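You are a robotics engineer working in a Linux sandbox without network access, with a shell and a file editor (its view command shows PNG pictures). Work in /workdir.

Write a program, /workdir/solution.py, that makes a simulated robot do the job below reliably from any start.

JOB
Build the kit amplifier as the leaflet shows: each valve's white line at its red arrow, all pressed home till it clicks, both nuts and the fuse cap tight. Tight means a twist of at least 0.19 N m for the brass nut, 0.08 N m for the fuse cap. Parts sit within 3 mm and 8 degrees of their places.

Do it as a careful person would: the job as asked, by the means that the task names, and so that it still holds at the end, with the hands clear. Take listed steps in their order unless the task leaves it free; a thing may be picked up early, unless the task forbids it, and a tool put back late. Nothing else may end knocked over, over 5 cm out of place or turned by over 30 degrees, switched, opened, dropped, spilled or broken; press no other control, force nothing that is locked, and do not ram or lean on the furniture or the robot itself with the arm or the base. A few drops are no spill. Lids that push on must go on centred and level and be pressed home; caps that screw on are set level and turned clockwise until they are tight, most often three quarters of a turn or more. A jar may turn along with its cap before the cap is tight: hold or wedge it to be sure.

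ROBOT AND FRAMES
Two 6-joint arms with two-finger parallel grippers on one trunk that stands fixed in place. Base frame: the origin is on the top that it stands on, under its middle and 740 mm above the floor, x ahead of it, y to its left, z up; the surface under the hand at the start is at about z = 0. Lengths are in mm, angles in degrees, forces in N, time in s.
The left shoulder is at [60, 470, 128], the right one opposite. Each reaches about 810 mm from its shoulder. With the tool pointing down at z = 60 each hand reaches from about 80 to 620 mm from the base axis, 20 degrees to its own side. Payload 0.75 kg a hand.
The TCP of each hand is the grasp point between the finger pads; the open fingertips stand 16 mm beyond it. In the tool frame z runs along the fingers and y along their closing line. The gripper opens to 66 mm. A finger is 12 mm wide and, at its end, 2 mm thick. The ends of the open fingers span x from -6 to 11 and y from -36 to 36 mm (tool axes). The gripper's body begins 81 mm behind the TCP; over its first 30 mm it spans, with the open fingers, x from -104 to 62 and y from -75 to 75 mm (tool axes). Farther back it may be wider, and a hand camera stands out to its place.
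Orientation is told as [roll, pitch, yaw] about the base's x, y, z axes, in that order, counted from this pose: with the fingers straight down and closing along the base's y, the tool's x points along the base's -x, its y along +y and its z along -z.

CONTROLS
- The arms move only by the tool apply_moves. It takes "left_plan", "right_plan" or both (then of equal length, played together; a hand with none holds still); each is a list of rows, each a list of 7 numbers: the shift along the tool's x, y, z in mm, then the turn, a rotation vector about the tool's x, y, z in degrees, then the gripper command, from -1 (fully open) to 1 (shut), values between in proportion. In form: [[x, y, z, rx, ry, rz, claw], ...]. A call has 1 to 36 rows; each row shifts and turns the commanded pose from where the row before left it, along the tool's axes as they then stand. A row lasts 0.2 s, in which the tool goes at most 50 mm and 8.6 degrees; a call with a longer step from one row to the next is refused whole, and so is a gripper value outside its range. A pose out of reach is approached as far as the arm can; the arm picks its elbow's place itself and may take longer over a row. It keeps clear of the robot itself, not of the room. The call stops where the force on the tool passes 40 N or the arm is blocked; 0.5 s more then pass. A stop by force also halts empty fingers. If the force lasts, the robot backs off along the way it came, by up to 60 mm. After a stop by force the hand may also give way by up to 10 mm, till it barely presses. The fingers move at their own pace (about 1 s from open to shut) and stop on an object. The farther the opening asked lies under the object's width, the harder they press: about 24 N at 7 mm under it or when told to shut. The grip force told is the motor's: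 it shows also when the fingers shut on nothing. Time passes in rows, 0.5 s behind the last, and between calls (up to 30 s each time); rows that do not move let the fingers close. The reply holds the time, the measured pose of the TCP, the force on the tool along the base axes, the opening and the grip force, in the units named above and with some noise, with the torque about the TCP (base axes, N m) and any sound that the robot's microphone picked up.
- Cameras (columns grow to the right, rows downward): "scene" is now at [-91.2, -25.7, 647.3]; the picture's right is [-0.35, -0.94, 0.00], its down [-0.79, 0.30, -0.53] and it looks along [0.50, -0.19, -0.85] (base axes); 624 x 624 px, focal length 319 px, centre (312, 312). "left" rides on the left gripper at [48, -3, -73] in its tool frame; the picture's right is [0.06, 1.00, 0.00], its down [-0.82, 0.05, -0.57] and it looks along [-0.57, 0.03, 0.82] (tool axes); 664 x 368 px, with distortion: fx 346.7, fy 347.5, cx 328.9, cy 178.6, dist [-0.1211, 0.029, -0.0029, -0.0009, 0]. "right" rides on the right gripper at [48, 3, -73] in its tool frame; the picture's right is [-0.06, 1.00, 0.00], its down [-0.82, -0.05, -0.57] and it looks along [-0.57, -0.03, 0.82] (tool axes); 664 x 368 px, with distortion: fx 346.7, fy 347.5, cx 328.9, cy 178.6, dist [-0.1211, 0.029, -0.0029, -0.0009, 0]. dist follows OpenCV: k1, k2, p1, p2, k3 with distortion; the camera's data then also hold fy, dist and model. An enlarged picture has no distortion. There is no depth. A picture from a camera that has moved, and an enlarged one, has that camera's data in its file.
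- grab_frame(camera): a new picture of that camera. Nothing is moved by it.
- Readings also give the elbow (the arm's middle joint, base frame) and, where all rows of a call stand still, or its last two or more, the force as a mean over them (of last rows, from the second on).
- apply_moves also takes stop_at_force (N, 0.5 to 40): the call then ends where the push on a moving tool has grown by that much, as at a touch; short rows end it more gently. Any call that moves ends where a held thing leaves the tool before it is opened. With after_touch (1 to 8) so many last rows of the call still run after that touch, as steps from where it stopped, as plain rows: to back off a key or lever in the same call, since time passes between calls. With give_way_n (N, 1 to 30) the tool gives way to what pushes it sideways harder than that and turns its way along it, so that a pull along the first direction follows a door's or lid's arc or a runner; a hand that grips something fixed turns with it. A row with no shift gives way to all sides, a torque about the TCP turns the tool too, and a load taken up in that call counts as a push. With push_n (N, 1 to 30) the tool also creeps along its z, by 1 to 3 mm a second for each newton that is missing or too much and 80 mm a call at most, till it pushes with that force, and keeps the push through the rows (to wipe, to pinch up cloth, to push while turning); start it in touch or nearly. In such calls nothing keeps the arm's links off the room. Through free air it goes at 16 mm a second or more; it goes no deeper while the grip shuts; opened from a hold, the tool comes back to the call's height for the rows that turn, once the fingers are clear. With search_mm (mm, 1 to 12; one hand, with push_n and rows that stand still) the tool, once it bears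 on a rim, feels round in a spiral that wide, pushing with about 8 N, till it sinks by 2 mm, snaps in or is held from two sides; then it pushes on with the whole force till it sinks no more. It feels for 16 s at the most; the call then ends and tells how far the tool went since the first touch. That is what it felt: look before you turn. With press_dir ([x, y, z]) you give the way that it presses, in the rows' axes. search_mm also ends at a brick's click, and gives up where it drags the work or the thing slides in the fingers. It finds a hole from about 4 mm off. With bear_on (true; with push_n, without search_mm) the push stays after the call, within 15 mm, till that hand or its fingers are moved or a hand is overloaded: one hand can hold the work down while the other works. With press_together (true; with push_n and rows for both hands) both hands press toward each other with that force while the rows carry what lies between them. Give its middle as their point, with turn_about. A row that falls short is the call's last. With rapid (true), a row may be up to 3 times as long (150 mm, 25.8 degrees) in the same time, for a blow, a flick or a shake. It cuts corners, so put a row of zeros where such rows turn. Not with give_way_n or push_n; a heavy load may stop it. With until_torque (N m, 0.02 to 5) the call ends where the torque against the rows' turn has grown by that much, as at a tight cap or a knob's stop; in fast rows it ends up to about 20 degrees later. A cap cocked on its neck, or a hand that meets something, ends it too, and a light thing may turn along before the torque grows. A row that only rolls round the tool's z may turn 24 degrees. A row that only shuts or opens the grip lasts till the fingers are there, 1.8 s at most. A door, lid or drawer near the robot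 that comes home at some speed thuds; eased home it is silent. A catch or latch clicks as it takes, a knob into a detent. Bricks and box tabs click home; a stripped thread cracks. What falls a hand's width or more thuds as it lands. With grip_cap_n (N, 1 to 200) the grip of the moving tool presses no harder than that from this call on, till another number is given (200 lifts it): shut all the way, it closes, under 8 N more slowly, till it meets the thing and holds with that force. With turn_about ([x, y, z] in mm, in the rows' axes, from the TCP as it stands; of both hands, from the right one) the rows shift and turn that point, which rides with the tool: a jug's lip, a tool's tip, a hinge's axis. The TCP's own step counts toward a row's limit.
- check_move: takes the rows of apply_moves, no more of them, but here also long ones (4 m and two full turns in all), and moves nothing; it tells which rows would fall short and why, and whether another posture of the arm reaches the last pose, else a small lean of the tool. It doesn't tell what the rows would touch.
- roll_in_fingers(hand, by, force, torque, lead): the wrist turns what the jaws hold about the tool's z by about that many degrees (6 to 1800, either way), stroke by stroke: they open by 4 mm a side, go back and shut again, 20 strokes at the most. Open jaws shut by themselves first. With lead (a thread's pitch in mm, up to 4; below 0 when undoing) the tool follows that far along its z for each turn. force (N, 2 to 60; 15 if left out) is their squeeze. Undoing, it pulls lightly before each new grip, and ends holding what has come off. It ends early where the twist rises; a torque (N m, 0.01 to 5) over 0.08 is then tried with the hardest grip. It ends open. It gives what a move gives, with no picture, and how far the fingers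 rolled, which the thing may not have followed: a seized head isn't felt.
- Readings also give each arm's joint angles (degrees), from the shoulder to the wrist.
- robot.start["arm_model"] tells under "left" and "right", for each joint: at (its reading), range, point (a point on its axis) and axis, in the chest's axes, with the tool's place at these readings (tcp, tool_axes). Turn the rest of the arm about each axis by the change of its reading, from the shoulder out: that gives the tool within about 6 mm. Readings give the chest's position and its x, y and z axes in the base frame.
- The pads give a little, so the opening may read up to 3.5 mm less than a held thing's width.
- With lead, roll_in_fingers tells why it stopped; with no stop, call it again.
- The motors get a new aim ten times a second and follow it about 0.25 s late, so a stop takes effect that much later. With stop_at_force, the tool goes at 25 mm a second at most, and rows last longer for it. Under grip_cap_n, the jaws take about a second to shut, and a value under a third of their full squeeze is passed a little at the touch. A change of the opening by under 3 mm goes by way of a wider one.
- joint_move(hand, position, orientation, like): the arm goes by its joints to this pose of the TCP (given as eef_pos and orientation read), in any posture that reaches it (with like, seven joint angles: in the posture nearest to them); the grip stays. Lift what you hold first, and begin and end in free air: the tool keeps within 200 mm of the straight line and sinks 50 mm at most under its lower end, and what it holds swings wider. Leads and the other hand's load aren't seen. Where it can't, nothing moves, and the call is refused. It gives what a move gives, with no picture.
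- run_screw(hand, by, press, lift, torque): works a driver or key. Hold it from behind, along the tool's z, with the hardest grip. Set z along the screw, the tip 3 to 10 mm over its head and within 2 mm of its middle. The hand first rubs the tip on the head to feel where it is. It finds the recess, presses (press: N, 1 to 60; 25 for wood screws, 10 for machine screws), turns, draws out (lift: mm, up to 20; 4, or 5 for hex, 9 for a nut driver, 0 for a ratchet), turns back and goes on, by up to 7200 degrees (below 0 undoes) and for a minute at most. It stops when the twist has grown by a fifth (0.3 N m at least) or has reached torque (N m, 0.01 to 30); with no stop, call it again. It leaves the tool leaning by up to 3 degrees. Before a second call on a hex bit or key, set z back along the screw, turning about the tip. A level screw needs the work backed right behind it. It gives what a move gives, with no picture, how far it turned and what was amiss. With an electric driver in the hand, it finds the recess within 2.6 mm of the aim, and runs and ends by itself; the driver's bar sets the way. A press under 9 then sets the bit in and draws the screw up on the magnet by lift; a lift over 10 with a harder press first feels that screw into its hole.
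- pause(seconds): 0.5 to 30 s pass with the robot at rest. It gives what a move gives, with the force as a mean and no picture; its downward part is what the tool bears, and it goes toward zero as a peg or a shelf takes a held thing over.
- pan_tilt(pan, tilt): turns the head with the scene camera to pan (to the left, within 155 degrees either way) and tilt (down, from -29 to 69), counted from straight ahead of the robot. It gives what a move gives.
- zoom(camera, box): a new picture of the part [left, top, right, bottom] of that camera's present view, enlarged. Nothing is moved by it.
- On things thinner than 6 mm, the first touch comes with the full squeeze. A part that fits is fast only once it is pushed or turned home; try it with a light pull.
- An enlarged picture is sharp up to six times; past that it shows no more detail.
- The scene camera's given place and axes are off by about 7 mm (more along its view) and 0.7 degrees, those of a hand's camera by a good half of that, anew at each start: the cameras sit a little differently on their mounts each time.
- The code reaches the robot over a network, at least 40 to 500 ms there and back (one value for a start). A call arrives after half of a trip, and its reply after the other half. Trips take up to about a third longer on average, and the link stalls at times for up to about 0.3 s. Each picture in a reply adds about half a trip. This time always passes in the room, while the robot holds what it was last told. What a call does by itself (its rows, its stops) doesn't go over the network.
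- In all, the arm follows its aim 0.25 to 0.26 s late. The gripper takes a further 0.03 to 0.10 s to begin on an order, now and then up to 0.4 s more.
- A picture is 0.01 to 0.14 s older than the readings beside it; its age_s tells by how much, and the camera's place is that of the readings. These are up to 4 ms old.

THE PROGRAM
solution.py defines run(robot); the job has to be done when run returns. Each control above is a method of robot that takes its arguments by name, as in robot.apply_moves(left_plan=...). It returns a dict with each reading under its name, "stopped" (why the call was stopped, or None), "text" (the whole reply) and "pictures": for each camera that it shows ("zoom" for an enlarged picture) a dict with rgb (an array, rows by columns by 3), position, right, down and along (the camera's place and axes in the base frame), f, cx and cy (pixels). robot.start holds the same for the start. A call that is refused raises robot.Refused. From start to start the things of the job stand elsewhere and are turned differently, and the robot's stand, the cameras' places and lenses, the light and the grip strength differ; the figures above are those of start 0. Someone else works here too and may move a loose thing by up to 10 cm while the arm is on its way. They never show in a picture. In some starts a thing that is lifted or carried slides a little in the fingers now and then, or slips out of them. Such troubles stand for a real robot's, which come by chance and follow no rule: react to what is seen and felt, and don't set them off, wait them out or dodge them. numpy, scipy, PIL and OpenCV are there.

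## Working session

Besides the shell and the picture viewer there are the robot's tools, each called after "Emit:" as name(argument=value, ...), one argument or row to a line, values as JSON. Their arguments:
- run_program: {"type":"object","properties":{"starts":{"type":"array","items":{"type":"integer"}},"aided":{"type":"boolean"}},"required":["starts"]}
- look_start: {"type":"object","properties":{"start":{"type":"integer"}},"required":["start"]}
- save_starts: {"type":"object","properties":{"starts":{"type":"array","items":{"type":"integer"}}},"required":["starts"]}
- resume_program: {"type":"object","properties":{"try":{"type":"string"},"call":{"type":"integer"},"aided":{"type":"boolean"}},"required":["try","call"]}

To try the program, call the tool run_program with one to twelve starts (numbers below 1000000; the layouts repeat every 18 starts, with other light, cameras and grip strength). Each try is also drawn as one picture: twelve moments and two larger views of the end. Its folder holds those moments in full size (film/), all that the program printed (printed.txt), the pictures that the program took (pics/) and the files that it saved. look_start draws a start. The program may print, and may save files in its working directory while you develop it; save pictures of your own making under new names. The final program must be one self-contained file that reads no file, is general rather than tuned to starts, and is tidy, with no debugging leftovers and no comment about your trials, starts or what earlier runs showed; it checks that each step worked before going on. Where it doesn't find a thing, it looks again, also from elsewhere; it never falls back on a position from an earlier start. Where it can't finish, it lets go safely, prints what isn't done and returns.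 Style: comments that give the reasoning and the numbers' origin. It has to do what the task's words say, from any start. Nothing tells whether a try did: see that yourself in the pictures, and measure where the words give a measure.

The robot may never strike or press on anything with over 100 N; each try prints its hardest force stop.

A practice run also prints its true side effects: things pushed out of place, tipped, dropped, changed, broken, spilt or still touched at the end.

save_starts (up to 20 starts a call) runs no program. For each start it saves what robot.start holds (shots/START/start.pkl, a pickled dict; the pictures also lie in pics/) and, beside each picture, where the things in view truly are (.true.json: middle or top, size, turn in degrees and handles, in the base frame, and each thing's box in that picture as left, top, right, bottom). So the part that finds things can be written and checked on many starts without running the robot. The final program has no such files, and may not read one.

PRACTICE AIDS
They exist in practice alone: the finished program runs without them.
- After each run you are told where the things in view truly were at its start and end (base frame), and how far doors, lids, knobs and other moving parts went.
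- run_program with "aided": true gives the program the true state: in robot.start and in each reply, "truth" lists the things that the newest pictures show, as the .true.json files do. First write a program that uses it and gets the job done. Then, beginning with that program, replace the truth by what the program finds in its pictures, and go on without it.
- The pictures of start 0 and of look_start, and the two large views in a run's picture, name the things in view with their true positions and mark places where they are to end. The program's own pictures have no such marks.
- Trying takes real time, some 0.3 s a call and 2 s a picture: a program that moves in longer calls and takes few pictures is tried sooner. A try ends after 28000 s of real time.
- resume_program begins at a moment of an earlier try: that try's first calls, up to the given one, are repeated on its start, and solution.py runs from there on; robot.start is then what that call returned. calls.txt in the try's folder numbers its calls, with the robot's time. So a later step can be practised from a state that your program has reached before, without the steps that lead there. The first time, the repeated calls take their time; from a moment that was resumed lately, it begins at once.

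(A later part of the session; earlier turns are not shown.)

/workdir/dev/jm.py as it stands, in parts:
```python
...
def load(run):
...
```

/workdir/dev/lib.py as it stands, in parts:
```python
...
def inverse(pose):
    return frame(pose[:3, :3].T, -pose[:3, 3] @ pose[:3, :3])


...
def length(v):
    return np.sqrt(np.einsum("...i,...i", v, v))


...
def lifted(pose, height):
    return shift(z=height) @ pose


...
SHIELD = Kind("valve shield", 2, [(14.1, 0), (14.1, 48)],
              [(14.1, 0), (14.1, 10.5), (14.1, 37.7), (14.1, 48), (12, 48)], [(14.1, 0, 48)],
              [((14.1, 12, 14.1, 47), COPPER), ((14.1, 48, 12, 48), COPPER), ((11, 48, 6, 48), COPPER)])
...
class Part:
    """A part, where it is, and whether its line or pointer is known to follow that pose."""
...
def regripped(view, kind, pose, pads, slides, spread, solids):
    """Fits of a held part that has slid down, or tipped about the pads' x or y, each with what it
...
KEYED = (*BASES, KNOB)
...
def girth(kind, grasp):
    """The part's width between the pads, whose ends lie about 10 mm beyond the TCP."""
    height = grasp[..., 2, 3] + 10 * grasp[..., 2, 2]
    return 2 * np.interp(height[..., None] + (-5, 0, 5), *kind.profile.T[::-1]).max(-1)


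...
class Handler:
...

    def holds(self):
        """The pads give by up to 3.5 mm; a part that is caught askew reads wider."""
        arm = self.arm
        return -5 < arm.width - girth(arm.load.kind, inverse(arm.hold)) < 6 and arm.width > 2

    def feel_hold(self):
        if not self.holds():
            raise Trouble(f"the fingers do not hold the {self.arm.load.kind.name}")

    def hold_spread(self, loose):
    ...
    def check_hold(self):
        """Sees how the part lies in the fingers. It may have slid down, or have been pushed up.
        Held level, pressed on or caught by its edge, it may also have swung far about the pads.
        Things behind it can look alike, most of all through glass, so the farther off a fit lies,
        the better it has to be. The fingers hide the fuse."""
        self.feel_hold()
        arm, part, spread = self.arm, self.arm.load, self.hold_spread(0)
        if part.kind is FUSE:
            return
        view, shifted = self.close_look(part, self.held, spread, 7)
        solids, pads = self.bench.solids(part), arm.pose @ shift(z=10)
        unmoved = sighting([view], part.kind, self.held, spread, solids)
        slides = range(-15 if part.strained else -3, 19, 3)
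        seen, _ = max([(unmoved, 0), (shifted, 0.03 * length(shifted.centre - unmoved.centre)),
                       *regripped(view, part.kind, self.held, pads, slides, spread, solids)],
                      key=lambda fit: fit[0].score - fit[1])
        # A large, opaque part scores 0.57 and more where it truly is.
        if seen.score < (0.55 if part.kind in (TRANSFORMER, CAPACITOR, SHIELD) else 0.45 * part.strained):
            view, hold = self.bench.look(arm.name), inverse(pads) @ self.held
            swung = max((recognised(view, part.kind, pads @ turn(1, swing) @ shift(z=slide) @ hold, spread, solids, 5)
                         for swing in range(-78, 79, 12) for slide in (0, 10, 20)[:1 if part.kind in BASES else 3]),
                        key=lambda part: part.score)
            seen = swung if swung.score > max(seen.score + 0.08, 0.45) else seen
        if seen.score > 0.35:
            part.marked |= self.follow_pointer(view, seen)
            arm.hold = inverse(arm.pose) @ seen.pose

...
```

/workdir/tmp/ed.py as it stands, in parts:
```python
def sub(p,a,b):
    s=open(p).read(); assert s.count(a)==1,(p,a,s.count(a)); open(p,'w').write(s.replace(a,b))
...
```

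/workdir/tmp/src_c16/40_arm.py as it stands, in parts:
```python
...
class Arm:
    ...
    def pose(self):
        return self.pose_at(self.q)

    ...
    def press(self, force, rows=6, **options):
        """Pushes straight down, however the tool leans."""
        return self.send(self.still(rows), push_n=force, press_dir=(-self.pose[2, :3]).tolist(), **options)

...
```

```bash
cd /workdir && cat src/80_job.py && grep -n "def regripped" -A32 src/38_finding.py && grep -n "def girth" -A16 src/*.py
```

```text
# ---------------------------------------------------------------------------------------------
# The job
# ---------------------------------------------------------------------------------------------

def steps():
    """The leaflet's steps in their order: a kind of part and its places."""
    listed = [(TRANSFORMER, STUDS, 50, [108]), (NUT, STUDS, 99.8, [108]),
              (CAPACITOR, CAPACITOR_SOCKETS, 50.5, [58.7]), (RECTIFIER, [RECTIFIER_SOCKET], 50.5, [60.7]),
              (SMALL_VALVE, SMALL_SOCKETS, 50.5, [57.7]), (SHIELD, SMALL_SOCKETS, 50, [108, 57.7]),
              (POWER_VALVE, POWER_SOCKETS, 50.5, [60.7]), (FUSE, [FUSE_HOLDER], 54, [68]),
              (FUSE_CAP, [FUSE_HOLDER], 63, [86, 68]), (JEWEL, [LAMP], 51.5, [59.7]), (KNOB, SHAFTS, 53, [64.3])]
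    return [Step(kind, [Place(kind, at, foot, rims) for at in places]) for kind, places, foot, rims in listed]


class Step:
    """The places still to be filled with a kind of part, and the mounted parts that are still to
    be screwed down or pressed home."""

    def __init__(self, kind, places):
        self.kind, self.places, self.slack = kind, places, []

    @property
    def done(self):
        return not self.places and not self.slack


class Job:
    def __init__(self, robot):
        self.bench, self.steps = Bench(robot), steps()
        # A sum that fails, as a fit with nothing to go on does, is met like any other trouble.
        self.mishaps = Trouble, robot.Refused, ArithmeticError, LookupError, TypeError, ValueError

    def build(self):
        self.bench.calibrate()
        self.bench.survey()
        for step in self.steps:
            self.bench.whim, troubles, upset = 0.0, 0, False
            while not step.done:
                try:
                    if upset:
                        self.recover(step)
                    upset = False
                    self.advance(step)
                except self.mishaps as trouble:
                    print(f"{step.kind.name}: {trouble}")
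                    self.bench.whim, troubles, upset = troubles, troubles + 1, True
                    if troubles > 11:
                        return

    def withdraw(self):
        """Leaves both hands empty and out of the way, and tells what isn't done."""
        left = [step for step in self.steps if not step.done]
        for arm in self.bench.arms:
            for _ in range(3):
                try:
                    if left:
                        self.empty(arm, left[0])
                    self.bench.park(arm)
                    break
                except self.mishaps as trouble:
                    print(f"{arm.name} hand: {trouble}")
        for step in left:
            print(f"Not done: {step.kind.name}")

    def advance(self, step):
        """Makes a mounted part fast, or else mounts the next."""
        bench, kind = self.bench, step.kind
        if step.slack:
            self.make_fast(step.slack[0], step)
        else:
            if not any(part.kind is kind for part in bench.loose):
                bench.search(kind)
            parts = [part for part in bench.loose if part.kind is kind]
            part, place, way = Planner(bench, kind).choose(parts, step.places)
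            self.deliver(part, place, way)
            step.places.remove(place)
            # A shield can rock its valve loose unheard, since only a call's last sound is told.
            covered = [other for other in bench.mounted if other.kind is SMALL_VALVE
                       and kind is SHIELD and length((other.seat - part.seat)[:2, 3]) < 1]
            if kind in THREADS or kind in LATCHED and not part.clicked:
                step.slack += covered + [part]
            step.slack += covered
        for arm in bench.arms if not step.slack else ():
            # What has popped isn't told, so all that stood near is pressed, the shields first.
            near = [part for part in bench.parts() if part in bench.mounted and part.kind in LATCHED
                    and any(length((part.centre - at)[:2]) < 70 for at in arm.pops)]
            step.slack += sorted(near, key=lambda part: part.kind is not SHIELD)
            arm.pops = []

    def make_fast(self, part, step):
        """Screws a mounted part down or presses it home, with the hand that does so best."""
        bench = self.bench
        bench.parts()
        planner = Planner(bench, part.kind)
        plan = planner.stroke if part.kind in THREADS else planner.prod
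        (cost, *how), arm = min(((plan(arm, part), arm) for arm in bench.arms), key=lambda way: way[0][0])
        if cost > 100:
            raise Trouble(f"no hand can get at the {part.kind.name}")
        if part.kind in THREADS:
            height, seated = 0.0, Handler(bench, arm).tighten(part, *how)
        else:
            height = Handler(bench, arm).press_home(part, *how)
            seated = part.clicked or height < 3 and (part.kind not in KEYED or part.kind is not step.kind)
        if not seated and part.kind is not step.kind:
            raise Trouble(f"the {part.kind.name} has come out")
        step.slack.pop(0)
        if not seated:
            # It is gone, stands on a rim, or its key is turned: it has to be put in anew.
            bench.mounted.remove(part)
            bench.loose.append(Part(part.kind, lifted(part.pose, height)))
            bench.lost[part.kind] = part.centre
            step.places.append(part.place)
            raise Trouble(f"the {part.kind.name} is not seated")

    def deliver(self, part, place, way):
        """Takes a part to its place, by way of the table where it needs another hand or grasp."""
        bench, kind = self.bench, part.kind
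        for moves in range(16):
            if np.isinf(way[0]) or moves > 9 and not way[1].load:
                break
            _, arm, grasp, opening, stand = way
            handler = Handler(bench, arm)
            if not arm.load:
                if handler.pick(part, grasp, opening) and kind in BASES:
                    handler.find_line()
            elif stand is not None:
                handler.set_down(stand)
            elif handler.mount(place):
                return
            direct = not arm.load or part.marked or kind not in KEYED
            way = Planner(bench, kind).best(part, place, [arm] if arm.load else bench.arms, direct)
        if not part.upright and all(arm.load is not part for arm in bench.arms):
            # What was taken for a fallen part may be something else.
            bench.loose.remove(part)
            bench.lookalikes.append(part)
        raise Trouble("no way is found to take it to its place")

    def recover(self, step):
        """Empties the hands and maps the table anew."""
        bench = self.bench
        for arm in bench.arms:
            self.empty(arm, step)
        bench.survey()
        for place in step.places * (step.kind in THREADS):
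            # A lost part may have stayed behind on its thread. The bare thread scores under 0.4.
            part = sighting([bench.mosaic], step.kind, bench.chassis @ place.seat,
                            (1, 1, 1, 0.01, 0.01, 0.01), bench.solids())
            if part.score > 0.5 and not any(map(part.overlaps, bench.loose)):
                part.place, part.seat = place, place.seat
                bench.mounted.append(part)
                step.places.remove(place)
                step.slack.append(part)

    def empty(self, arm, step):
        """Puts down what a hand still holds, and draws the open hand back."""
        bench, handler, part = self.bench, Handler(self.bench, arm), arm.load
        if part and handler.holds():
            arm.rise(20)
            planner = Planner(bench, part.kind)
            way = planner.best(part, step.places[0], [arm], direct=False)
            if np.isfinite(way[0]):
                return handler.set_down(way[4])
            # With no good way, it is at least taken to a bare spot and lowered till it bears.
            for spot, _ in planner.likely_spots(part.kind.height, arm.pose[:3, 3])[:1]:
                lowest = put(handler.held, part.kind.points)[:, 2].min()
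                with contextlib.suppress(Trouble):
                    bench.travel(arm, shift(*(spot - handler.held)[:2, 3], 20 - lowest) @ arm.pose)
            for _ in range(2):
                arm.press(4, 25)
        if part:
            bench.loose.remove(part)
            bench.lost[part.kind], arm.load = handler.held[:3, 3], None
        if arm.claw == 1:
            arm.jaws(arm.width + 14)
            arm.line(backed(arm.pose, 35), 9)


def run(robot):
    job = Job(robot)
    try:
        job.build()
    except job.mishaps as trouble:
        print(f"Stopping: {trouble}")
    job.withdraw()
227:def regripped(view, kind, pose, pads, slides, spread, solids):
228-    """Fits of a held part that has slid down, or tipped about the pads' x or y, each with what it
229-    has to score more than an unmoved fit to be believed."""
230-    scale, tall, hold = view.scale(put(pose, kind.middle)), kind.height > 40, inverse(pads) @ pose
231-    edges, guesses = EdgeMap(view, 0.8 * scale), []
232-    for slide, swing, roll in itertools.product(slides, range(-12, 13, 3 if tall else 12),
233-                                                (-4, 0, 4) if tall else (0,)):
234-        guess = lifted(pads, -slide) @ turn(1, swing) @ turn(0, roll) @ hold
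235-        outline, middle = moved(guess, kind.outline(put(inverse(guess), view.eye))), put(guess, kind.middle)
236-        outline = outline[view.shows(view.project(outline[:, :3]))]
237-        if len(outline) > 10:
238-            score, offset = edges.best(outline, 2 * scale)
239-            aside = view.on_level(view.project(middle) + offset, middle[2]) - middle
240-            doubt = 0.08 + 0.004 * (abs(slide) + abs(swing) + abs(roll))
241-            guesses.append((score - doubt, doubt, shift(*aside) @ guess))
242-    return [(sighting([view], kind, guess, spread, solids), doubt)
243-            for _, doubt, guess in sorted(guesses, key=lambda entry: -entry[0])[:8]]
244-
245-
246-def perched(view, kind, seat, solids):
247-    """The best fit of a part that has caught on a rim a little above its seat, and leans there."""
248-    guesses = [lifted(seat, height) @ turn(2, way) @ turn(1, tilt)
249-               for height in (0, 6) for way in range(0, 360, 45) for tilt in (12, 24)]
250-    return max((recognised(view, kind, guess, (0.3, 0.3, 0.15, 0.8, 0.8, 0.01), solids, 5) for guess in guesses),
251-               key=lambda part: part.score)
252-
253-
254-def shaken(views, part, solids):
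255-    """The best fit round about a fallen part's: its many like edges can hold a fit awry."""
256-    kind = part.kind
257-    for _ in range(2):
258-        about = part.pose @ shift(*kind.middle)
259-        shakes = np.vstack([np.diag([0, 0, 4, 6, 8, 0])[2:5] * sign for sign in (-1, 1)])
src/70_plan.py:20:def girth(kind, grasp):
src/70_plan.py-21-    """The part's width between the pads, whose ends lie about 10 mm beyond the TCP."""
src/70_plan.py-22-    height = grasp[..., 2, 3] + 10 * grasp[..., 2, 2]
src/70_plan.py-23-    return 2 * np.interp(height[..., None] + (-5, 0, 5), *kind.profile.T[::-1]).max(-1)
src/70_plan.py-24-
src/70_plan.py-25-
src/70_plan.py-26-def shallow(kind, tilt):
src/70_plan.py-27-    """How far beyond the TCP a lying part's axis is if the fingertips' lower corner, 7 mm from
src/70_plan.py-28-    their middle, keeps 1.2 mm over the table; 13.5 mm at least."""
src/70_plan.py-29-    tilt = np.radians(abs(tilt))
src/70_plan.py-30-    return max(16.5 + (1.2 + 7 * abs(np.cos(tilt)) - kind.radius) / np.sin(tilt), 13.5)
src/70_plan.py-31-
src/70_plan.py-32-
src/70_plan.py-33-def standoff(kind, grasp):
src/70_plan.py-34-    """How far back along the tool the fingertips are well clear of a part (35 mm at least)."""
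src/70_plan.py-35-    depths = (grasp[..., :3, 2] @ kind.points.T).min(-1) - (grasp[..., :3, 2] * grasp[..., :3, 3]).sum(-1)
src/70_plan.py-36-    return np.maximum(26.5 - depths, 35)
```

```bash
cd /workdir && cat src/35_parts.py && cat tmp/ed.py
```

```text
# ---------------------------------------------------------------------------------------------
# The parts. Each is round about its z axis, which runs from its foot to its top. A valve's white
# line faces its -y and a knob's pointer its +y, so that when seated they have the chassis's axes.
# ---------------------------------------------------------------------------------------------

class Kind:
    """What a kind of part looks like.

    profile: (radius, height) from the foot up. rings: the circles that show as edges.
    opaque: drums (radius, foot, top) that hide what is behind them.
    paints: bands (radius, height, radius, height) with their colour.
    dome: the profile of the mirror inside a valve's top.
    """

    def __init__(self, name, count, profile, rings, opaque, paints, dome=()):
        self.name, self.count, self.paints = name, count, paints
        self.profile = np.array(profile, float)
        self.radius, self.height = self.profile.max(0)
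        self.middle, self.outlines = self.height / 2 * EZ, {}
        spacing = np.clip(self.height / 30, 1.5, 2.5)
        self.opaque = [Solid(shift(z=foot + 0.2), top - foot - 0.4, r - 0.4)
                       for r, foot, top in opaque]
        self.rings = np.vstack([arc(0, 0, z, r, int(6.3 * r / spacing) + 2) for r, z in rings])
        sides, bends = [], []
        for line in filter(len, (profile, dome)):
            line = np.array([(0, line[0][1]), *line, (0, line[-1][1])], float)
            ways = unit(np.diff(line, axis=0))
            sides += [stroke((*a, 0), (*b, 0), int(length(b - a) / spacing + 0.7))[:, [0, 1, 3, 4]]
                      for a, b in zip(line, line[1:]) if b[1] > a[1]]
            for (r, z), below, above in zip(line[1:], ways, ways[1:]):
                if (r, z) not in rings and below[0] * above[1] > below[1] * above[0]:
                    rows = arc(0, 0, z, r, int(6.3 * r / spacing) + 2)
                    normals = [way[1] * unit(rows[:, :3] * (1, 1, 0)) - way[0] * EZ
                               for way in (below, above)]
                    bends.append(np.hstack([rows, *normals]))
        self.sides, self.bends = np.vstack(sides), np.vstack(bends + [np.zeros((0, 12))])
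        self.points = np.vstack([arc(0, 0, z, np.interp(z, *self.profile.T[::-1]), 12)[:, :3]
                                 for z in np.linspace(0, self.height, int(self.height / 7) + 2)])

    def outline(self, eye):
        """The edges seen from a point in the part's frame. Those from 2 degrees and a tenth of
        the distance away are as good, and the part is round, so each is worked out only once."""
        way = eye - self.middle
        key = round(heading((length(way[:2]), way[2])) / 2), round(10 * np.log(length(way)))
        if key not in self.outlines:
            self.outlines[key] = self.edges_from(
                self.middle + put(turn(1, -2 * key[0]), np.exp(key[1] / 10) * EX))
        return moved(turn(2, heading(way)), self.outlines[key])

    def edges_from(self, eye):
        sight = eye - self.bends[:, :3]
        grazed = (sight * self.bends[:, 6:9]).sum(1) * (sight * self.bends[:, 9:]).sum(1) < 0
        edges = [self.rings, self.bends[grazed, :6]]
        # A side is seen edge-on where its normal stands square to the line of sight.
        r, z, outward, upward = self.sides.T
        cosine = (r + outward / upward * (eye[2] - z)) / max(length(eye[:2]), 1e-6)
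        for sign in (-1, 1):
            a = np.arctan2(eye[1], eye[0]) + sign * np.arccos(np.clip(cosine, -1, 1))
            c, s = np.cos(a), np.sin(a)
            edges.append(np.stack([r * c, r * s, z, outward * c, outward * s, upward], 1)
                         [abs(cosine) < 0.97])
        edges = np.vstack(edges)
        # Foreshortened edges keep a fitting share of their samples, spread by the golden ratio.
        share = length(np.cross(edges[:, 3:], unit(eye - edges[:, :3])))
        return unhidden(edges[np.arange(len(edges)) * 0.618 % 1 < share], eye, self.opaque)

    def solid(self, pose):
        return Solid(pose, self.height, self.radius)

    def painted(self, eye):
        """For each paint, points of it that face the eye."""
        for (r0, z0, r1, z1), colour in self.paints:
            points = np.vstack([arc(0, 0, z0 + k * (z1 - z0), r0 + k * (r1 - r0), 24)[:, :3]
                                for k in (0.2, 0.5, 0.8)])
            normals = unit(points * (1, 1, 0)) * (z1 - z0) - EZ * (r1 - r0)
            # Seen at a slant, bare metal mirrors what is round it.
            facing = (unit(normals) * unit(eye - points)).sum(1) > (0.45 if colour is COPPER else 0.2)
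            yield unhidden(points[facing], eye, self.opaque), colour


# A colour is a range of log(red / green), log(blue / green) and log(brightness), wide enough for
# sun and shade and for the cameras' colour casts.
DARK = (-0.35, 0.4), (-0.5, 0.3), (0, 4.2)
SLATE = (-0.2, 0.1), (-0.1, 0.18), (3.2, 4.8)
WHITE = (-0.18, 0.16), (-0.18, 0.12), (4.3, 6)
CREAM = (-0.13, 0.12), (-0.24, 0.02), (4.85, 6)
PALE = (-0.18, 0.3), (-0.45, 0.12), (4.2, 6)
GOLD = (-0.05, 0.33), (-1.15, -0.6), (3.8, 5.6)
COPPER = (0.45, 1.05), (-1.3, -0.45), (2.8, 4.8)
RED = (0.8, 2), (-0.55, 0.3), (2.8, 4.8)
BRICK = (0.45, 2), (-0.4, 0.3), (2.8, 4.8)
BLUE = (-0.8, 0.1), (0.25, 0.8), (3.3, 5.1)
WOOD = (0.05, 0.32), (-0.5, -0.1), (4, 5.4)
PLAIN = SLATE, CREAM, GOLD, BLUE

TRANSFORMER = Kind("transformer", 2, [(27.5, 0), (27.5, 41.5), (25.5, 44)],
                   [(27.5, 0), (27.5, 7.8), (27.5, 14), (26.5, 43), (3.3, 44)], [(27.5, 0, 42)],
                   [((27.5, 16, 27.5, 40), DARK), ((24, 44, 6, 44), SLATE)])
NUT = Kind("brass nut", 2, [(7.8, 0), (7.8, 4), (12.5, 4), (12.5, 13)],
           [(12.5, 4), (12.5, 13), (3, 13)], [(12.5, 4, 13)], [((11.5, 13, 4, 13), GOLD), ((8.5, 4, 11.5, 4), GOLD)])
CAPACITOR = Kind("capacitor", 2, [(8, 0), (8, 8), (14, 8), (14, 58)],
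                 [(14, 8), (14, 13.2), (14, 16.4), (14, 58), (11.5, 58)], [(14, 8, 58)],
                 [((14, 20, 14, 55), BLUE), ((10, 58, 1, 58), WHITE)])
RECTIFIER = Kind("rectifier valve", 1,
                 [(9.3, 0), (9.3, 10), (16, 10), (16, 28.5), (13.5, 28.5), (18.3, 63), (13, 82),
                  (12.7, 94), (10, 98), (3, 102)],
                 [(16, 10), (16, 28.5), (11.6, 38), (11.6, 81.5), (11, 92.5)],
                 [(16, 10, 28.5), (6, 38, 81), (11.6, 81, 82), (11, 92.5, 95.5), (8, 95, 98)],
                 [((16, 12, 16, 27), BRICK)],
                 [(11, 92.5), (9.8, 96), (3.5, 99)])
POWER_VALVE = Kind("power valve", 2,
                   [(9.3, 0), (9.3, 10), (16, 10), (16, 28.3), (14.6, 28.3), (14.6, 83), (12.5, 90),
                    (4, 95)],
                   [(16, 10), (16, 28.3), (11.9, 37), (11.9, 76.3), (11.2, 85.5)],
                   [(16, 10, 28.3), (6, 37, 76), (11.9, 75.8, 76.8), (11.2, 85.5, 88), (8, 88, 91)],
                   [((16, 12, 16, 27), DARK)],
                   [(11.2, 85.5), (9, 89.5), (3, 92)])
SMALL_VALVE = Kind("small valve", 2,
                   [(5.6, 0), (5.6, 7), (10.3, 7), (10.4, 49), (7.5, 54.5), (2, 57)],
                   [(10.3, 7), (10.2, 12), (8.4, 18), (8.4, 44.7), (8.2, 46.8)],
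                   [(10.2, 7, 12), (4.5, 18, 44), (8.4, 44.2, 45.2), (8.2, 46.8, 50), (6, 50, 52.5)],
                   [((10.2, 7.5, 10.2, 11.5), DARK)],
                   [(8.2, 46.8), (7.4, 50.5), (2, 53.7)])
SHIELD = Kind("valve shield", 2, [(14.1, 0), (14.1, 48)],
              [(14.1, 0), (14.1, 10.5), (14.1, 37.7), (14.1, 48), (12, 48)], [(14.1, 0, 48)],
              [((14.1, 12, 14.1, 47), COPPER), ((14.1, 48, 12, 48), COPPER), ((11, 48, 6, 48), COPPER)])
FUSE = Kind("fuse", 1, [(3.1, 0), (3.1, 32)], [(3.1, 26.3), (3.1, 32), (3.1, 5.5), (3.1, 0)], [(3.1, 0, 32)],
            [((3, 15, 3, 26), WHITE)])
FUSE_CAP = Kind("fuse cap", 1, [(10.8, 0), (10.5, 30)], [(10.8, 0), (10.5, 30)], [(10.5, 0, 30)],
                [((10.8, 3, 10.5, 27), DARK), ((9.5, 30, 1, 30), SLATE)])
JEWEL = Kind("lamp lens", 1, [(9, 0), (9, 11), (4, 17)], [(9, 0), (9, 11)], [(9, 0, 11), (6, 11, 14)],
             [((8.5, 11.5, 4, 17), RED), ((9, 1, 9, 10), RED)])
KNOB = Kind("pointer knob", 2, [(14, 0), (13.3, 16.5), (11.5, 18.7)], [(14, 0), (12.5, 17.7)],
            [(13.4, 0, 17)], [((11, 18.7, 2, 18.7), CREAM), ((14, 1, 13.4, 16), PALE)])
KINDS = [TRANSFORMER, NUT, CAPACITOR, RECTIFIER, SMALL_VALVE, SHIELD, POWER_VALVE, FUSE, FUSE_CAP,
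         JEWEL, KNOB]
FLAT_TOPPED = TRANSFORMER, NUT, CAPACITOR, FUSE_CAP, KNOB
def sub(p,a,b):
    s=open(p).read(); assert s.count(a)==1,(p,a,s.count(a)); open(p,'w').write(s.replace(a,b))
def span(p,a,b,new):
    s=open(p).read(); i=s.index(a); j=s.index(b,i) if b else len(s); open(p,'w').write(s[:i]+new+s[j:])
G,ED,CH,P,FU,FI,A,R,B,PL,H,J=['/workdir/src/%s.py'%n for n in '10_geometry 20_edges 30_chassis 35_parts 37_furniture 38_finding 40_arm 50_room 60_bench 70_plan 75_handling 80_job'.split()]
```

```bash
cd /workdir && cp -r src tmp/src_c17 && grep -n "lamp lens" runs/031_start185/log.txt | head -40; cat dev/hooks.py | head -150
```

```text
471:1798.7 #1185 PICK lamp lens right at [ 243.5 -306.5    8.5] lean 0 tilt 0 open 36.0 score 0.89
473:1814.3 #1195 MOUNT lamp lens [-115.  -68.]
489:1859.7 #1217 PRESS HOME lamp lens right
549:2047.2 #1325 END lamp lens no truth
import pickle, time, traceback, sys, os, inspect
np.set_printoptions(precision=1, suppress=True, linewidth=220)
START=int(os.getcwd().split('start')[-1]) if 'start' in os.path.basename(os.getcwd()) else -1
LOG=open('log.txt','w')
def log(*a): print('%6.1f'%SPY.t,'#%d'%SPY.n,*a,file=LOG,flush=True)
TN={TRANSFORMER:'output transformer',CAPACITOR:'plug-in capacitor'}
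class Spy:
    """dev only: logs every call"""
    def __init__(s, robot):
        s._r=robot; s.start=robot.start; s.Refused=robot.Refused; s.log=[]; s.n=0; s.truth=robot.start.get('truth') or []; s.t=0; s.pics=[]; s.bench=None
    def __getattr__(s, name):
        def call(**kw):
            try: r=getattr(s._r,name)(**kw)
            except s.Refused as e: log('REFUSED',name,str(e)[:200]); raise
            s.n+=1; s.t=r.get('t',s.t)
            if r.get('pictures'): s.truth=r.get('truth') or []
            s.log.append(dict(n=s.n,name=name,kw=kw,by=[f.f_code.co_name for f in frames()][:7],r={k:v for k,v in r.items() if k not in('pictures','truth','text')}))
            extra=[l.split('; the commanded')[0] for l in r['text'].split('\n') if not l.startswith(('t:','left_','right_','chest','head pan','left joints','right joints','taken')) and 'it has an f' not in l and l.strip()]
            extra=[l for l in extra if not l.startswith('stops so far')]
            if extra and name not in('grab_frame','zoom') and 'every row' not in extra[0]: log('      [%s]'%name,' | '.join(extra))
            return r
        return call
def frames():
    f=sys._getframe(2)
    while f: yield f; f=f.f_back
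def true_of(kind,near):
    c=[t for t in SPY.truth if t['name']==TN.get(kind,kind.name)]
    t=min(c,key=lambda t:length(np.array(t['centre'])-near),default=None)
    return t if t and length(np.array(t['centre'])-near)<120 else None
def world():
    """true frame -> my frame, by the chassis"""
    c=[t for t in SPY.truth if 'chassis' in t['name']]
    if c: SPY.W=SPY.bench.chassis@inverse(shift(*c[0]['centre'][:2])@turn(2,c[0]['yaw']))
    return getattr(SPY,'W',np.eye(4))
def vs_truth(kind,pose):
    W=world(); c=put(pose,kind.middle); t=true_of(kind,put(inverse(W),c))
    if not t: return 'no truth'
    return 'true-mine %s yaw %.0f tilt %s z %s'%(put(W,t['centre'])-c,wrap(t['yaw']+heading(W[:,0])-heading(pose[:,0])),t.get('tilt'),t.get('foot_top_z'))
def hook(cls,name,before=None,after=None):
    f=getattr(cls,name)
    def g(self,*a,**k):
        x=before(self,*a,**k) if before else None
        r=f(self,*a,**k)
        if after: after(self,r,x,*a,**k)
        return r
    g.__code__=g.__code__.replace(co_name='_'); setattr(cls,name,g)
def keep_view(b,v,x,pic,cam):
    by=[f.f_code.co_name for f in frames() if f.f_code.co_name not in('_','look','close_look')]
    SPY.pics.append(dict(n=SPY.n,t=SPY.t,p={**{k:q for k,q in pic.items() if k!='rgb'},'png':cv2.imencode('.webp',pic['rgb'],[cv2.IMWRITE_WEBP_QUALITY,95])[1]},cam=cam,pose=v.pose,tag=by[0],by=by[:4],chassis=b.chassis,tool={a.name:(a.pose,a.width) for a in b.arms},truth=SPY.truth,
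        parts=[(KINDS.index(p.kind),p.pose,p in b.mounted) for p in b.parts()]))
hook(Bench,'view',after=keep_view)
def looked(h,r,x,part,pose,spread,reach,camera=None):
    v,seen=r; p=SPY.pics[-1]; p.update(kind=KINDS.index(part.kind),guess=pose,spread=spread,seen=seen.pose,score=seen.score)
    d=untwist(inverse(h.arm.pose)@seen.pose@shift(*part.kind.middle))[:3]-untwist(inverse(h.arm.pose)@pose@shift(*part.kind.middle))[:3]
    log('   look',p['tag'],'%.2f'%seen.score,'moved(tool)',d,'turn %.1f'%angle(pose[:3,2],seen.pose[:3,2]),'w',h.arm.width,vs_truth(part.kind,seen.pose))
hook(Handler,'close_look',after=looked)
hook(Bench,'fit_chassis',before=lambda b,*a,**k:b.chassis,after=lambda b,f,x,v,*a,**k:log('   chassis',v.camera,'sup %.2f hits %d'%(f.support,f.hits),untwist(inverse(x)@f.pose),'' if f.sound else 'UNSOUND',a,k.get('learn','')))
hook(Handler,'pick',before=lambda h,p,g,o:log('PICK',p.kind.name,h.arm.name,'at',p.centre,'lean %.0f'%lean(p.pose),'tilt %.0f'%angle(g[:3,2],-EZ),'open',o,'score %.2f'%p.score))
hook(Handler,'set_down',before=lambda h,p:(log('SET DOWN',p[:3,3]),h.arm.load)[1],after=lambda h,r,p,pose:h.close_look(p,p.pose,ENLARGED*np.array([6,6,.5,.2,.2,.1]),8) if EXTRA else None)
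def mounted(h,r,p,place):
    if not r: return log('   SWUNG')
    h.bench.parts(); log('   mounted',vs_truth(p.kind,p.pose),'likeness %.2f'%likeness([LASTVIEW[0]],p.kind,p.pose,h.bench.solids(p)))
LASTVIEW=[None]; hook(Bench,'look',after=lambda b,v,x,*a,**k:LASTVIEW.__setitem__(0,v))
hook(Handler,'mount',before=lambda h,pl:(log('MOUNT',pl.kind.name,pl.seat[:2,3]),h.arm.load)[1],after=mounted)
SEAT=[None]
def state(a,tag):
    r=a.reply; n=a.name
    log('    ',tag,untwist(inverse(SEAT[0])@a.pose@a.hold) if a.load and SEAT[0] is not None else '','F',r.get(n+'_mean force',r[n+'_wrist_force']),r[n+'_moment'],'w',a.width,'' if a.synced else 'unsynced')
hook(Handler,'insert',before=lambda h,s,pl,m:SEAT.__setitem__(0,s),after=lambda h,r,x,s,pl,m:(log('   inserted',r,h.arm.sounds[-3:],'tool lean %.0f'%angle(h.arm.pose[:3,2],-EZ)),SEAT.__setitem__(0,None)))
DIP=[None]
def settled(a,r,x,goal,within,point=(0,0,0),way=EZ):
    m=put(a.pose,point)-put(goal,point); DIP[0]=m-way*m[2]/way[2]
hook(Arm,'settle',after=settled)
hook(Arm,'dip',before=lambda a,*x,**k:SPY.n,after=lambda a,r,n,*x,**k:state(a,'dip(%d) %.1f miss %s'%(SPY.n-n,r,DIP[0][:2])))
hook(Arm,'follow',after=lambda a,r,x,*p,**k:state(a,'wring') if 'wring' in [f.f_code.co_name for f in frames()][:3] else None)
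hook(Arm,'nudge_down',after=lambda a,r,x,d:state(a,'nudge %.1f'%d))
hook(Handler,'check_hold',before=lambda h:h.arm.hold,after=lambda h,r,x:log('   hold',untwist(h.arm.hold@inverse(x)),vs_truth(h.arm.load.kind,h.held)) if h.arm.hold is not x else None)
hook(Handler,'lower',after=lambda h,r,x,p,ht,st:state(h.arm,'lower %.0f'%ht))
hook(Arm,'press',after=lambda a,r,x,f,*aa,**k:state(a,'press %d %s'%(f,k or '')))
hook(Handler,'find_line',after=lambda h,r,x:log('   line',h.arm.load.marked))
_agreed=agreed_line
def agreed_line(c):
    r=_agreed(c); log('     contrast max %.0f at %d ->'%(np.nanmax(c[-1]),np.nanargmax(c[-1])) if np.isfinite(c[-1]).any() else 'nan',r); return r
hook(Handler,'press_home',before=lambda h,p,g:log('PRESS HOME',p.kind.name,h.arm.name),after=lambda h,r,x,p,g:log('   pressed %.1f'%r,h.arm.sounds[-3:]))
WINDS=[]
hook(Arm,'wind',after=lambda a,r,x,c:WINDS.append(r))
def stroked(h,r,x,p,g,span,tq):
    log('    stroke from %d gone %d aim %.2f'%(p.turned,r,tq+THREADS[p.kind][2]),'w %.1f->%.1f'%(x[1],h.arm.width),'g',h.arm.reply[h.arm.name+'_gripper_force'],'drift',(h.arm.pose@inverse(g)-x[0])[:3,3],' '.join('%d'%round(100*w) for w in WINDS)); WINDS.clear()
hook(Handler,'stroke',before=lambda h,p,g,*a:(h.arm.pose@inverse(g),h.arm.width),after=stroked)
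hook(Arm,'permits',after=lambda a,r,x,*p:None if r and len(p)==2 else log('    permits',r,'r %.0f z %.0f lean %.0f'%(length((p[-2][:3,3]-a.shoulder)[:2]),p[-2][2,3],angle(p[-2][:3,2],-EZ))))
hook(Handler,'tighten',before=lambda h,p,g,s,o:log('TIGHTEN',p.kind.name,h.arm.name,'span',s,'open',o,'tilt %.0f'%angle(g[:3,2],-EZ)),after=lambda h,r,x,p,*a:(h.bench.parts(),h.bench.look(h.arm.name),log('   tightened',vs_truth(p.kind,p.pose))) if EXTRA else None)
hook(Bench,'survey',before=lambda b:log('SURVEY'),after=lambda b,r,x:log('   missing',[k.name for k in b.missing()],'racks',len(b.racks),'leaflets',len(b.leaflets),'fallen',[p.kind.name for p in b.loose if not p.upright],'min score %.2f'%min([p.score for p in b.loose]+[1])))
hook(Bench,'search',before=lambda b,k:log('SEARCH',k.name))
hook(Job,'recover',before=lambda j,s:log('RECOVER'))
def snapshot():
    b=SPY.bench
    if b is None or b.mosaic is None: return
    st=dict(x=b.calibration.x,anchor=b.calibration.anchor,wall=b.wall,racks=[(RACKS.index(r),p) for r,p in b.racks],leaflets=b.leaflets,
        parts=[(KINDS.index(p.kind),p.pose,p in b.mounted,p.marked) for p in b.parts()],arms=[(a.q,a.width,a.hold,b.parts().index(a.load) if a.load in b.parts() else None) for a in b.arms])
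    pickle.dump(st,open('state%d.pkl'%SPY.n,'wb'))
def _tr(self,*a):
    snapshot()
    log('TROUBLE',*a,[f.f_code.co_name for f in frames() if f.f_code.co_name!='_'][:5])
Trouble.__init__=_tr
hook(Bench,'__init__',after=lambda b,r,x,robot:setattr(SPY,'bench',b))
EXTRA=False; ONLY={}
_steps=steps
def steps():
    return [s for i,s in enumerate(_steps()) if i in ONLY.get(START,range(99))]
_run=run
def run(robot):
    global SPY
    SPY=Spy(robot); T=time.time(); C=time.process_time()
    try: _run(SPY)
    except Exception: traceback.print_exc(file=sys.stdout); traceback.print_exc(file=LOG)
    try:
        b=SPY.bench; b.look('scene',put(b.chassis,rectangle(-150,150,-95,95,80,30)[:,:3]),30)
        for p in b.mounted: log('END',p.kind.name,vs_truth(p.kind,b.chassis@p.seat))
    except Exception: traceback.print_exc(file=LOG)
    pickle.dump(SPY.log,open('calls.pkl','wb')); pickle.dump(SPY.pics,open('pics.pkl','wb')); import resource; print('real %.0f cpu %.0f sim %.0f calls %d began %s rss %d'%(time.time()-T,time.process_time()-C,SPY.t,SPY.n,time.strftime('%H:%M',time.gmtime(T)),resource.getrusage(resource.RUSAGE_SELF).ru_maxrss//1024))
_adv=Job.advance
def noisy(job,step):
    try: return _adv(job,step)
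    except (ArithmeticError,LookupError,TypeError,ValueError): traceback.print_exc(file=sys.stdout); traceback.print_exc(file=LOG); raise
Job.advance=noisy
```

```bash
cd /workdir && sed -n 471,495p runs/031_start185/log.txt | cut -c1-220; for r in runs/03[13]_start*; do echo $r; awk '/PICK lamp lens/,/PICK pointer/' $r/log.txt | grep -E "look check_hold|hold|inserted|look confirm|PRESS|TROUBLE" | cut -c1-170; done
```

```text
1798.7 #1185 PICK lamp lens right at [ 243.5 -306.5    8.5] lean 0 tilt 0 open 36.0 score 0.89
1804.2 #1187    look locate 0.75 moved(tool) [ 0.2  0.8 -0. ] turn 0.0 w 36.5 no truth
1814.3 #1195 MOUNT lamp lens [-115.  -68.]
1818.7 #1197    look check_hold 0.34 moved(tool) [-0.1  0.1  0. ] turn 0.2 w 16.8 no truth
1818.7 #1197    hold [  2.6   0.1  15.2  -0.  -12.   -0. ] no truth
1818.7 #1198    chassis right sup 0.69 hits 24 [-0.1 -0.2  0.3  0.  -0.   0.2] UNSOUND (False,) False
1830.0 #1206      dip(8) -3.8 miss [0.1 0.7] [ 0.   0.3  4.4  0.1  0.1 -0.5] F [-0.5, -1.2, -0.7] [0.04, -0.07, -0.03] w 16.8 
1831.8 #1207      lower -2 [ 0.1 -1.4 -4.3 -0.1  0.2  0.2] F [0.7, -2.1, -0.8] [-0.03, 0.04, 0.01] w 16.8 
1833.6 #1208      press 11  [ 2.8  5.8 -8.8  1.9 -0.6 -0. ] F [0.6, 0.53, 7.46] [-0.31, 0.06, -0.04] w 16.8 unsynced
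1835.3 #1209      press 11  [ 2.8  6.  -9.   1.9 -0.5 -0. ] F [0.54, 1.09, 13.23] [-0.22, -0.03, 0.0] w 16.8 unsynced
1852.1 #1210       [apply_moves] the right tool went since the first touch: [-2.5, -5.9, -3.4]
1852.1 #1210      press 8 {'search_mm': 5} [ -0.4   0.4 -12.4   2.5  -0.    1.1] F [-0.07, 1.09, 10.41] [-0.04, -0.02, -0.02] w 16.7 unsynced
1853.8 #1211      press 16  [ -0.4   0.9 -12.8   3.4  -0.2   0.9] F [-1.41, 8.3, 15.61] [-0.14, -0.01, -0.07] w 16.7 unsynced
1853.8 #1211    inserted False ['snap', 'snap', 'snap'] tool lean 9
1856.2 #1212      lower 18  F [1.7, 4.3, 1.8] [0.03, 0.02, -0.05] w 16.7 unsynced
1859.7 #1216    chassis right sup 0.58 hits 39 [-0.  -0.2  0.3  0.  -0.   0.1] UNSOUND () 
1859.7 #1217    look confirm 0.41 moved(tool) [ 1.1 -0.4  0.3] turn 0.5 w 35.9 no truth
1859.7 #1217    mounted no truth likeness 0.21
1859.7 #1217 PRESS HOME lamp lens right
1861.7 #1219    chassis right sup 0.70 hits 48 [-0.2 -0.2  0.4  0.   0.   0.1]  (False,) False
1868.9 #1223      dip(4) -7.3 miss [-0.3 -0.6]  F [0.1, 0.3, -2.2] [0.06, 0.05, 0.02] w 0.0 
1881.4 #1231      dip(7) -4.1 miss [-1.  -0.1]  F [0.8, -1.4, -1.0] [0.1, 0.05, 0.09] w 0.0 
1892.7 #1238      dip(6) -7.4 miss [ 0.1 -0.7]  F [1.3, 1.8, -0.5] [0.08, 0.05, 0.04] w 0.0 
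1902.2 #1243      dip(4) -7.3 miss [-0.2 -0.3]  F [0.7, -0.4, -0.4] [-0.06, 0.07, 0.06] w 0.0 
1913.9 #1250      dip(6) -7.4 miss [-0.6 -0.8]  F [-0.6, 2.8, 1.5] [-0.09, -0.07, -0.07] w 0.0 
runs/031_start137
runs/031_start174
1881.7 #1158    look check_hold 0.70 moved(tool) [ 1.4  1.5 -0.1] turn 0.4 w 17.0 no truth
1881.7 #1158    hold [ 1.4  1.5 -0.1  0.3  0.2 -0. ] no truth
1896.5 #1169    inserted True ['snap', 'snap', 'snap'] tool lean 0
1899.9 #1173    look confirm 0.77 moved(tool) [-1.3  0.1 -0.3] turn 0.6 w 36.1 no truth
runs/031_start177
1786.1 #1119    look check_hold 0.76 moved(tool) [ 0.1  0.1 -0. ] turn 0.3 w 17.2 no truth
1786.1 #1119    hold [-0.   0.1 -0.  -0.2  0.3 -0. ] no truth
1800.2 #1130    inserted True ['snap', 'snap', 'snap'] tool lean 25
1803.2 #1134    look confirm 0.80 moved(tool) [-0.4  0.  -0.4] turn 0.3 w 35.8 no truth
runs/031_start182
1844.3 #1205    look check_hold 0.60 moved(tool) [ 0.2 -0.1  0.1] turn 0.1 w 16.8 no truth
1844.3 #1205    hold [ 0.2 -0.1  0.1  0.   0.1  0. ] no truth
1857.0 #1215    inserted True ['snap', 'snap', 'snap'] tool lean 12
1860.2 #1219    look confirm 0.77 moved(tool) [-0.5 -0.2 -0.2] turn 1.0 w 35.7 no truth
runs/031_start183
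1900.0 #1131    look check_hold 0.28 moved(tool) [-0.9 -1.7  0.2] turn 0.1 w 16.9 no truth
1934.5 #1154    inserted True ['snap', 'snap', 'snap'] tool lean 12
1937.5 #1158    look confirm 0.77 moved(tool) [-1.8  0.2  0.2] turn 0.2 w 35.9 no truth
runs/031_start185
1818.7 #1197    look check_hold 0.34 moved(tool) [-0.1  0.1  0. ] turn 0.2 w 16.8 no truth
1818.7 #1197    hold [  2.6   0.1  15.2  -0.  -12.   -0. ] no truth
1853.8 #1211    inserted False ['snap', 'snap', 'snap'] tool lean 9
1859.7 #1217    look confirm 0.41 moved(tool) [ 1.1 -0.4  0.3] turn 0.5 w 35.9 no truth
1859.7 #1217 PRESS HOME lamp lens right
runs/031_start188
1591.0 #1094    look check_hold 0.64 moved(tool) [ 0.1  0.1 -0.1] turn 0.4 w 16.7 no truth
1591.0 #1094    hold [-0.   0.1 -0.1 -0.1  0.4  0. ] no truth
1602.3 #1103    inserted True ['snap', 'snap', 'snap'] tool lean 13
1605.0 #1107    look confirm 0.77 moved(tool) [-1.1 -0.1  0.1] turn 0.9 w 35.7 no truth
runs/031_start191
runs/033_start1008
1537.9 #988    look check_hold 0.62 moved(tool) [-0.4  0.2  0. ] turn 0.2 w 16.9 no truth
1537.9 #988    hold [-0.4  0.2  0.  -0.2 -0.   0. ] no truth
1549.9 #997    inserted True ['snap', 'snap', 'snap'] tool lean 1
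1552.7 #1001    look confirm 0.75 moved(tool) [-0.4  0.1 -0.3] turn 0.5 w 35.8 no truth
runs/033_start1009
1592.1 #920    look check_hold 0.63 moved(tool) [-0.7 -0.1 -0. ] turn 0.4 w 16.8 no truth
1592.1 #920    hold [-0.6 -0.1 -0.3  0.2  0.3 -0. ] no truth
1603.6 #927    inserted True ['snap', 'snap', 'snap'] tool lean 1
1606.8 #931    look confirm 0.78 moved(tool) [-0.4 -0.3 -0.3] turn 0.7 w 35.9 no truth
runs/033_start1012
1453.8 #910    look check_hold 0.59 moved(tool) [-0.8 -0.1  0.2] turn 0.2 w 17.0 no truth
1453.8 #910    hold [-0.2 -0.2 -0.2  0.3  0.3 -0. ] no truth
1466.7 #919    inserted True ['snap', 'snap', 'snap'] tool lean 13
1471.3 #924    look confirm 0.76 moved(tool) [ 0.6  0.1 -0.4] turn 0.6 w 35.9 no truth
runs/033_start1014
1342.1 #918    look check_hold 0.64 moved(tool) [ 0.2  0.2 -0.1] turn 0.4 w 16.7 no truth
1342.1 #918    hold [ 0.1  0.2 -0.1 -0.2  0.4  0. ] no truth
1349.1 #923    inserted True ['snap', 'snap', 'snap'] tool lean 0
1351.8 #927    look confirm 0.75 moved(tool) [-0.4  0.2 -0.3] turn 0.6 w 35.7 no truth
runs/033_start1015
1745.4 #1142    look check_hold 0.65 moved(tool) [ 0.5 -0.1  0.1] turn 0.3 w 16.8 no truth
1745.4 #1142    hold [ 0.4 -0.1  0.1  0.1  0.3  0. ] no truth
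1775.9 #1157    look check_hold 0.66 moved(tool) [0.3 0.9 0.1] turn 0.5 w 16.9 no truth
1775.9 #1157    hold [ 0.2  0.9  0.1 -0.3  0.4  0. ] no truth
1788.9 #1167    inserted True ['snap', 'snap', 'snap'] tool lean 1
1791.7 #1171    look confirm 0.72 moved(tool) [-0.3  0.3 -0.3] turn 0.6 w 35.9 no truth
runs/033_start1017
1635.9 #902    look check_hold 0.62 moved(tool) [-0.6 -0.2  0.2] turn 0.4 w 17.1 no truth
1635.9 #902    hold [-0.2 -0.  -0.2  0.1  0.1  0. ] no truth
1647.8 #909    inserted True ['snap', 'snap', 'snap'] tool lean 13
1651.1 #913    look confirm 0.77 moved(tool) [-1.1 -0.2  0. ] turn 0.7 w 36.0 no truth
runs/033_start1018
1848.5 #1036    look check_hold 0.64 moved(tool) [ 0.2 -0.1  0. ] turn 0.2 w 16.9 no truth
1848.5 #1036    hold [ 0.2 -0.1  0.   0.   0.2  0. ] no truth
1912.0 #1072    inserted True ['snap', 'snap', 'snap'] tool lean 12
1915.7 #1076    look confirm 0.73 moved(tool) [-0.2  0.2 -0.2] turn 0.6 w 35.6 no truth
runs/033_start1019
1724.4 #1114    look check_hold 0.67 moved(tool) [ 0.1 -0.8 -0. ] turn 0.5 w 16.8 no truth
1724.4 #1114    hold [ 0.  -0.8 -0.  -0.   0.5 -0. ] no truth
1734.0 #1121    inserted True ['snap', 'snap', 'snap'] tool lean 1
1737.1 #1125    look confirm 0.77 moved(tool) [-1.  -0.7 -0.4] turn 1.5 w 36.0 no truth
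```

```bash
cd /workdir/tmp && cat > e171.py <<'EOF'
from ed import *
sub(H,'''    def holds(self):
        """The pads give by up to 3.5 mm; a part that is caught askew reads wider."""
        arm = self.arm
        return -5 < arm.width - girth(arm.load.kind, inverse(arm.hold)) < 6 and arm.width > 2

    def feel_hold(self):
        if not self.holds():
''','''    def holds(self, pose):
        """Whether the opening fits the part at a pose. The pads give by up to 3.5 mm; a part that
        is caught askew reads wider."""
        arm = self.arm
        return -5 < arm.width - girth(arm.load.kind, inverse(pose) @ arm.pose) < 6 and arm.width > 2

    def feel_hold(self):
        if not self.holds(self.held):
''')
sub(H,'''        seen, _ = max([(unmoved, 0), (shifted, 0.03 * length(shifted.centre - unmoved.centre)),
                       *regripped(view, part.kind, self.held, pads, slides, spread, solids)],
                      key=lambda fit: fit[0].score - fit[1])
''','''        seen, _ = max([(unmoved, 0), (shifted, 0.03 * length(shifted.centre - unmoved.centre)),
                       *regripped(view, part.kind, self.held, pads, slides, spread, solids)],
                      key=lambda fit: (self.holds(fit[0].pose), fit[0].score - fit[1]))
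''')
sub(H,'''            seen = swung if swung.score > max(seen.score + 0.08, 0.45) else seen
        if seen.score > 0.35:
''','''            seen = swung if swung.score > max(seen.score + 0.08, 0.45) and self.holds(swung.pose) else seen
        if seen.score > 0.35 and self.holds(seen.pose):
''')
sub(H,'''            if not self.holds():
                # It may have stayed behind because it was on its thread after all.
''','''            if arm.width < 2:
                # It may have stayed behind because it was on its thread after all.
''')
sub(J,'''        if part and handler.holds():''','''        if part and handler.holds(handler.held):''')
sub(J,'''            for _ in range(2):
                arm.press(4, 25)
        if part:
''','''        if part:
            for _ in range(2 * (arm.width > 2)):
                arm.press(4, 25)
''')
sub(J,'''            seated = part.clicked or height < 3 and (part.kind not in KEYED or part.kind is not step.kind)
''','''            # A shield's click can be lost behind its valve's, and what was home doesn't click again.
            seated = part.clicked or abs(height) < 3.2 and (part.kind is SHIELD or part.kind is not step.kind)
''')
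sub(J,'''            bench.loose.append(Part(part.kind, lifted(part.pose, height)))
''','''            bench.loose += [Part(part.kind, lifted(part.pose, height))] if height > -3.2 else []
''')
EOF
python3 e171.py && cd .. && grep -n "holds(" src/*.py && sed -n '/    def press(/,/^    def [a-z_]*(self/p' src/40_arm.py && sed -n '/    def jaws(/,/    def line/p' src/40_arm.py | head -60
```

```text
src/75_handling.py:126:    def holds(self, pose):
src/75_handling.py:133:        if not self.holds(self.held):
src/75_handling.py:159:                      key=lambda fit: (self.holds(fit[0].pose), fit[0].score - fit[1]))
src/75_handling.py:166:            seen = swung if swung.score > max(seen.score + 0.08, 0.45) and self.holds(swung.pose) else seen
src/75_handling.py:167:        if seen.score > 0.35 and self.holds(seen.pose):
src/80_job.py:160:        if part and handler.holds(handler.held):
    def press(self, force, rows=6, **options):
        """Pushes straight down, however the tool leans."""
        return self.send(self.still(rows), push_n=force, press_dir=(-self.pose[2, :3]).tolist(), **options)

    def set_opening(self, width):
    def jaws(self, width):
        self.set_opening(width)
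        self.send(self.still(1))
```

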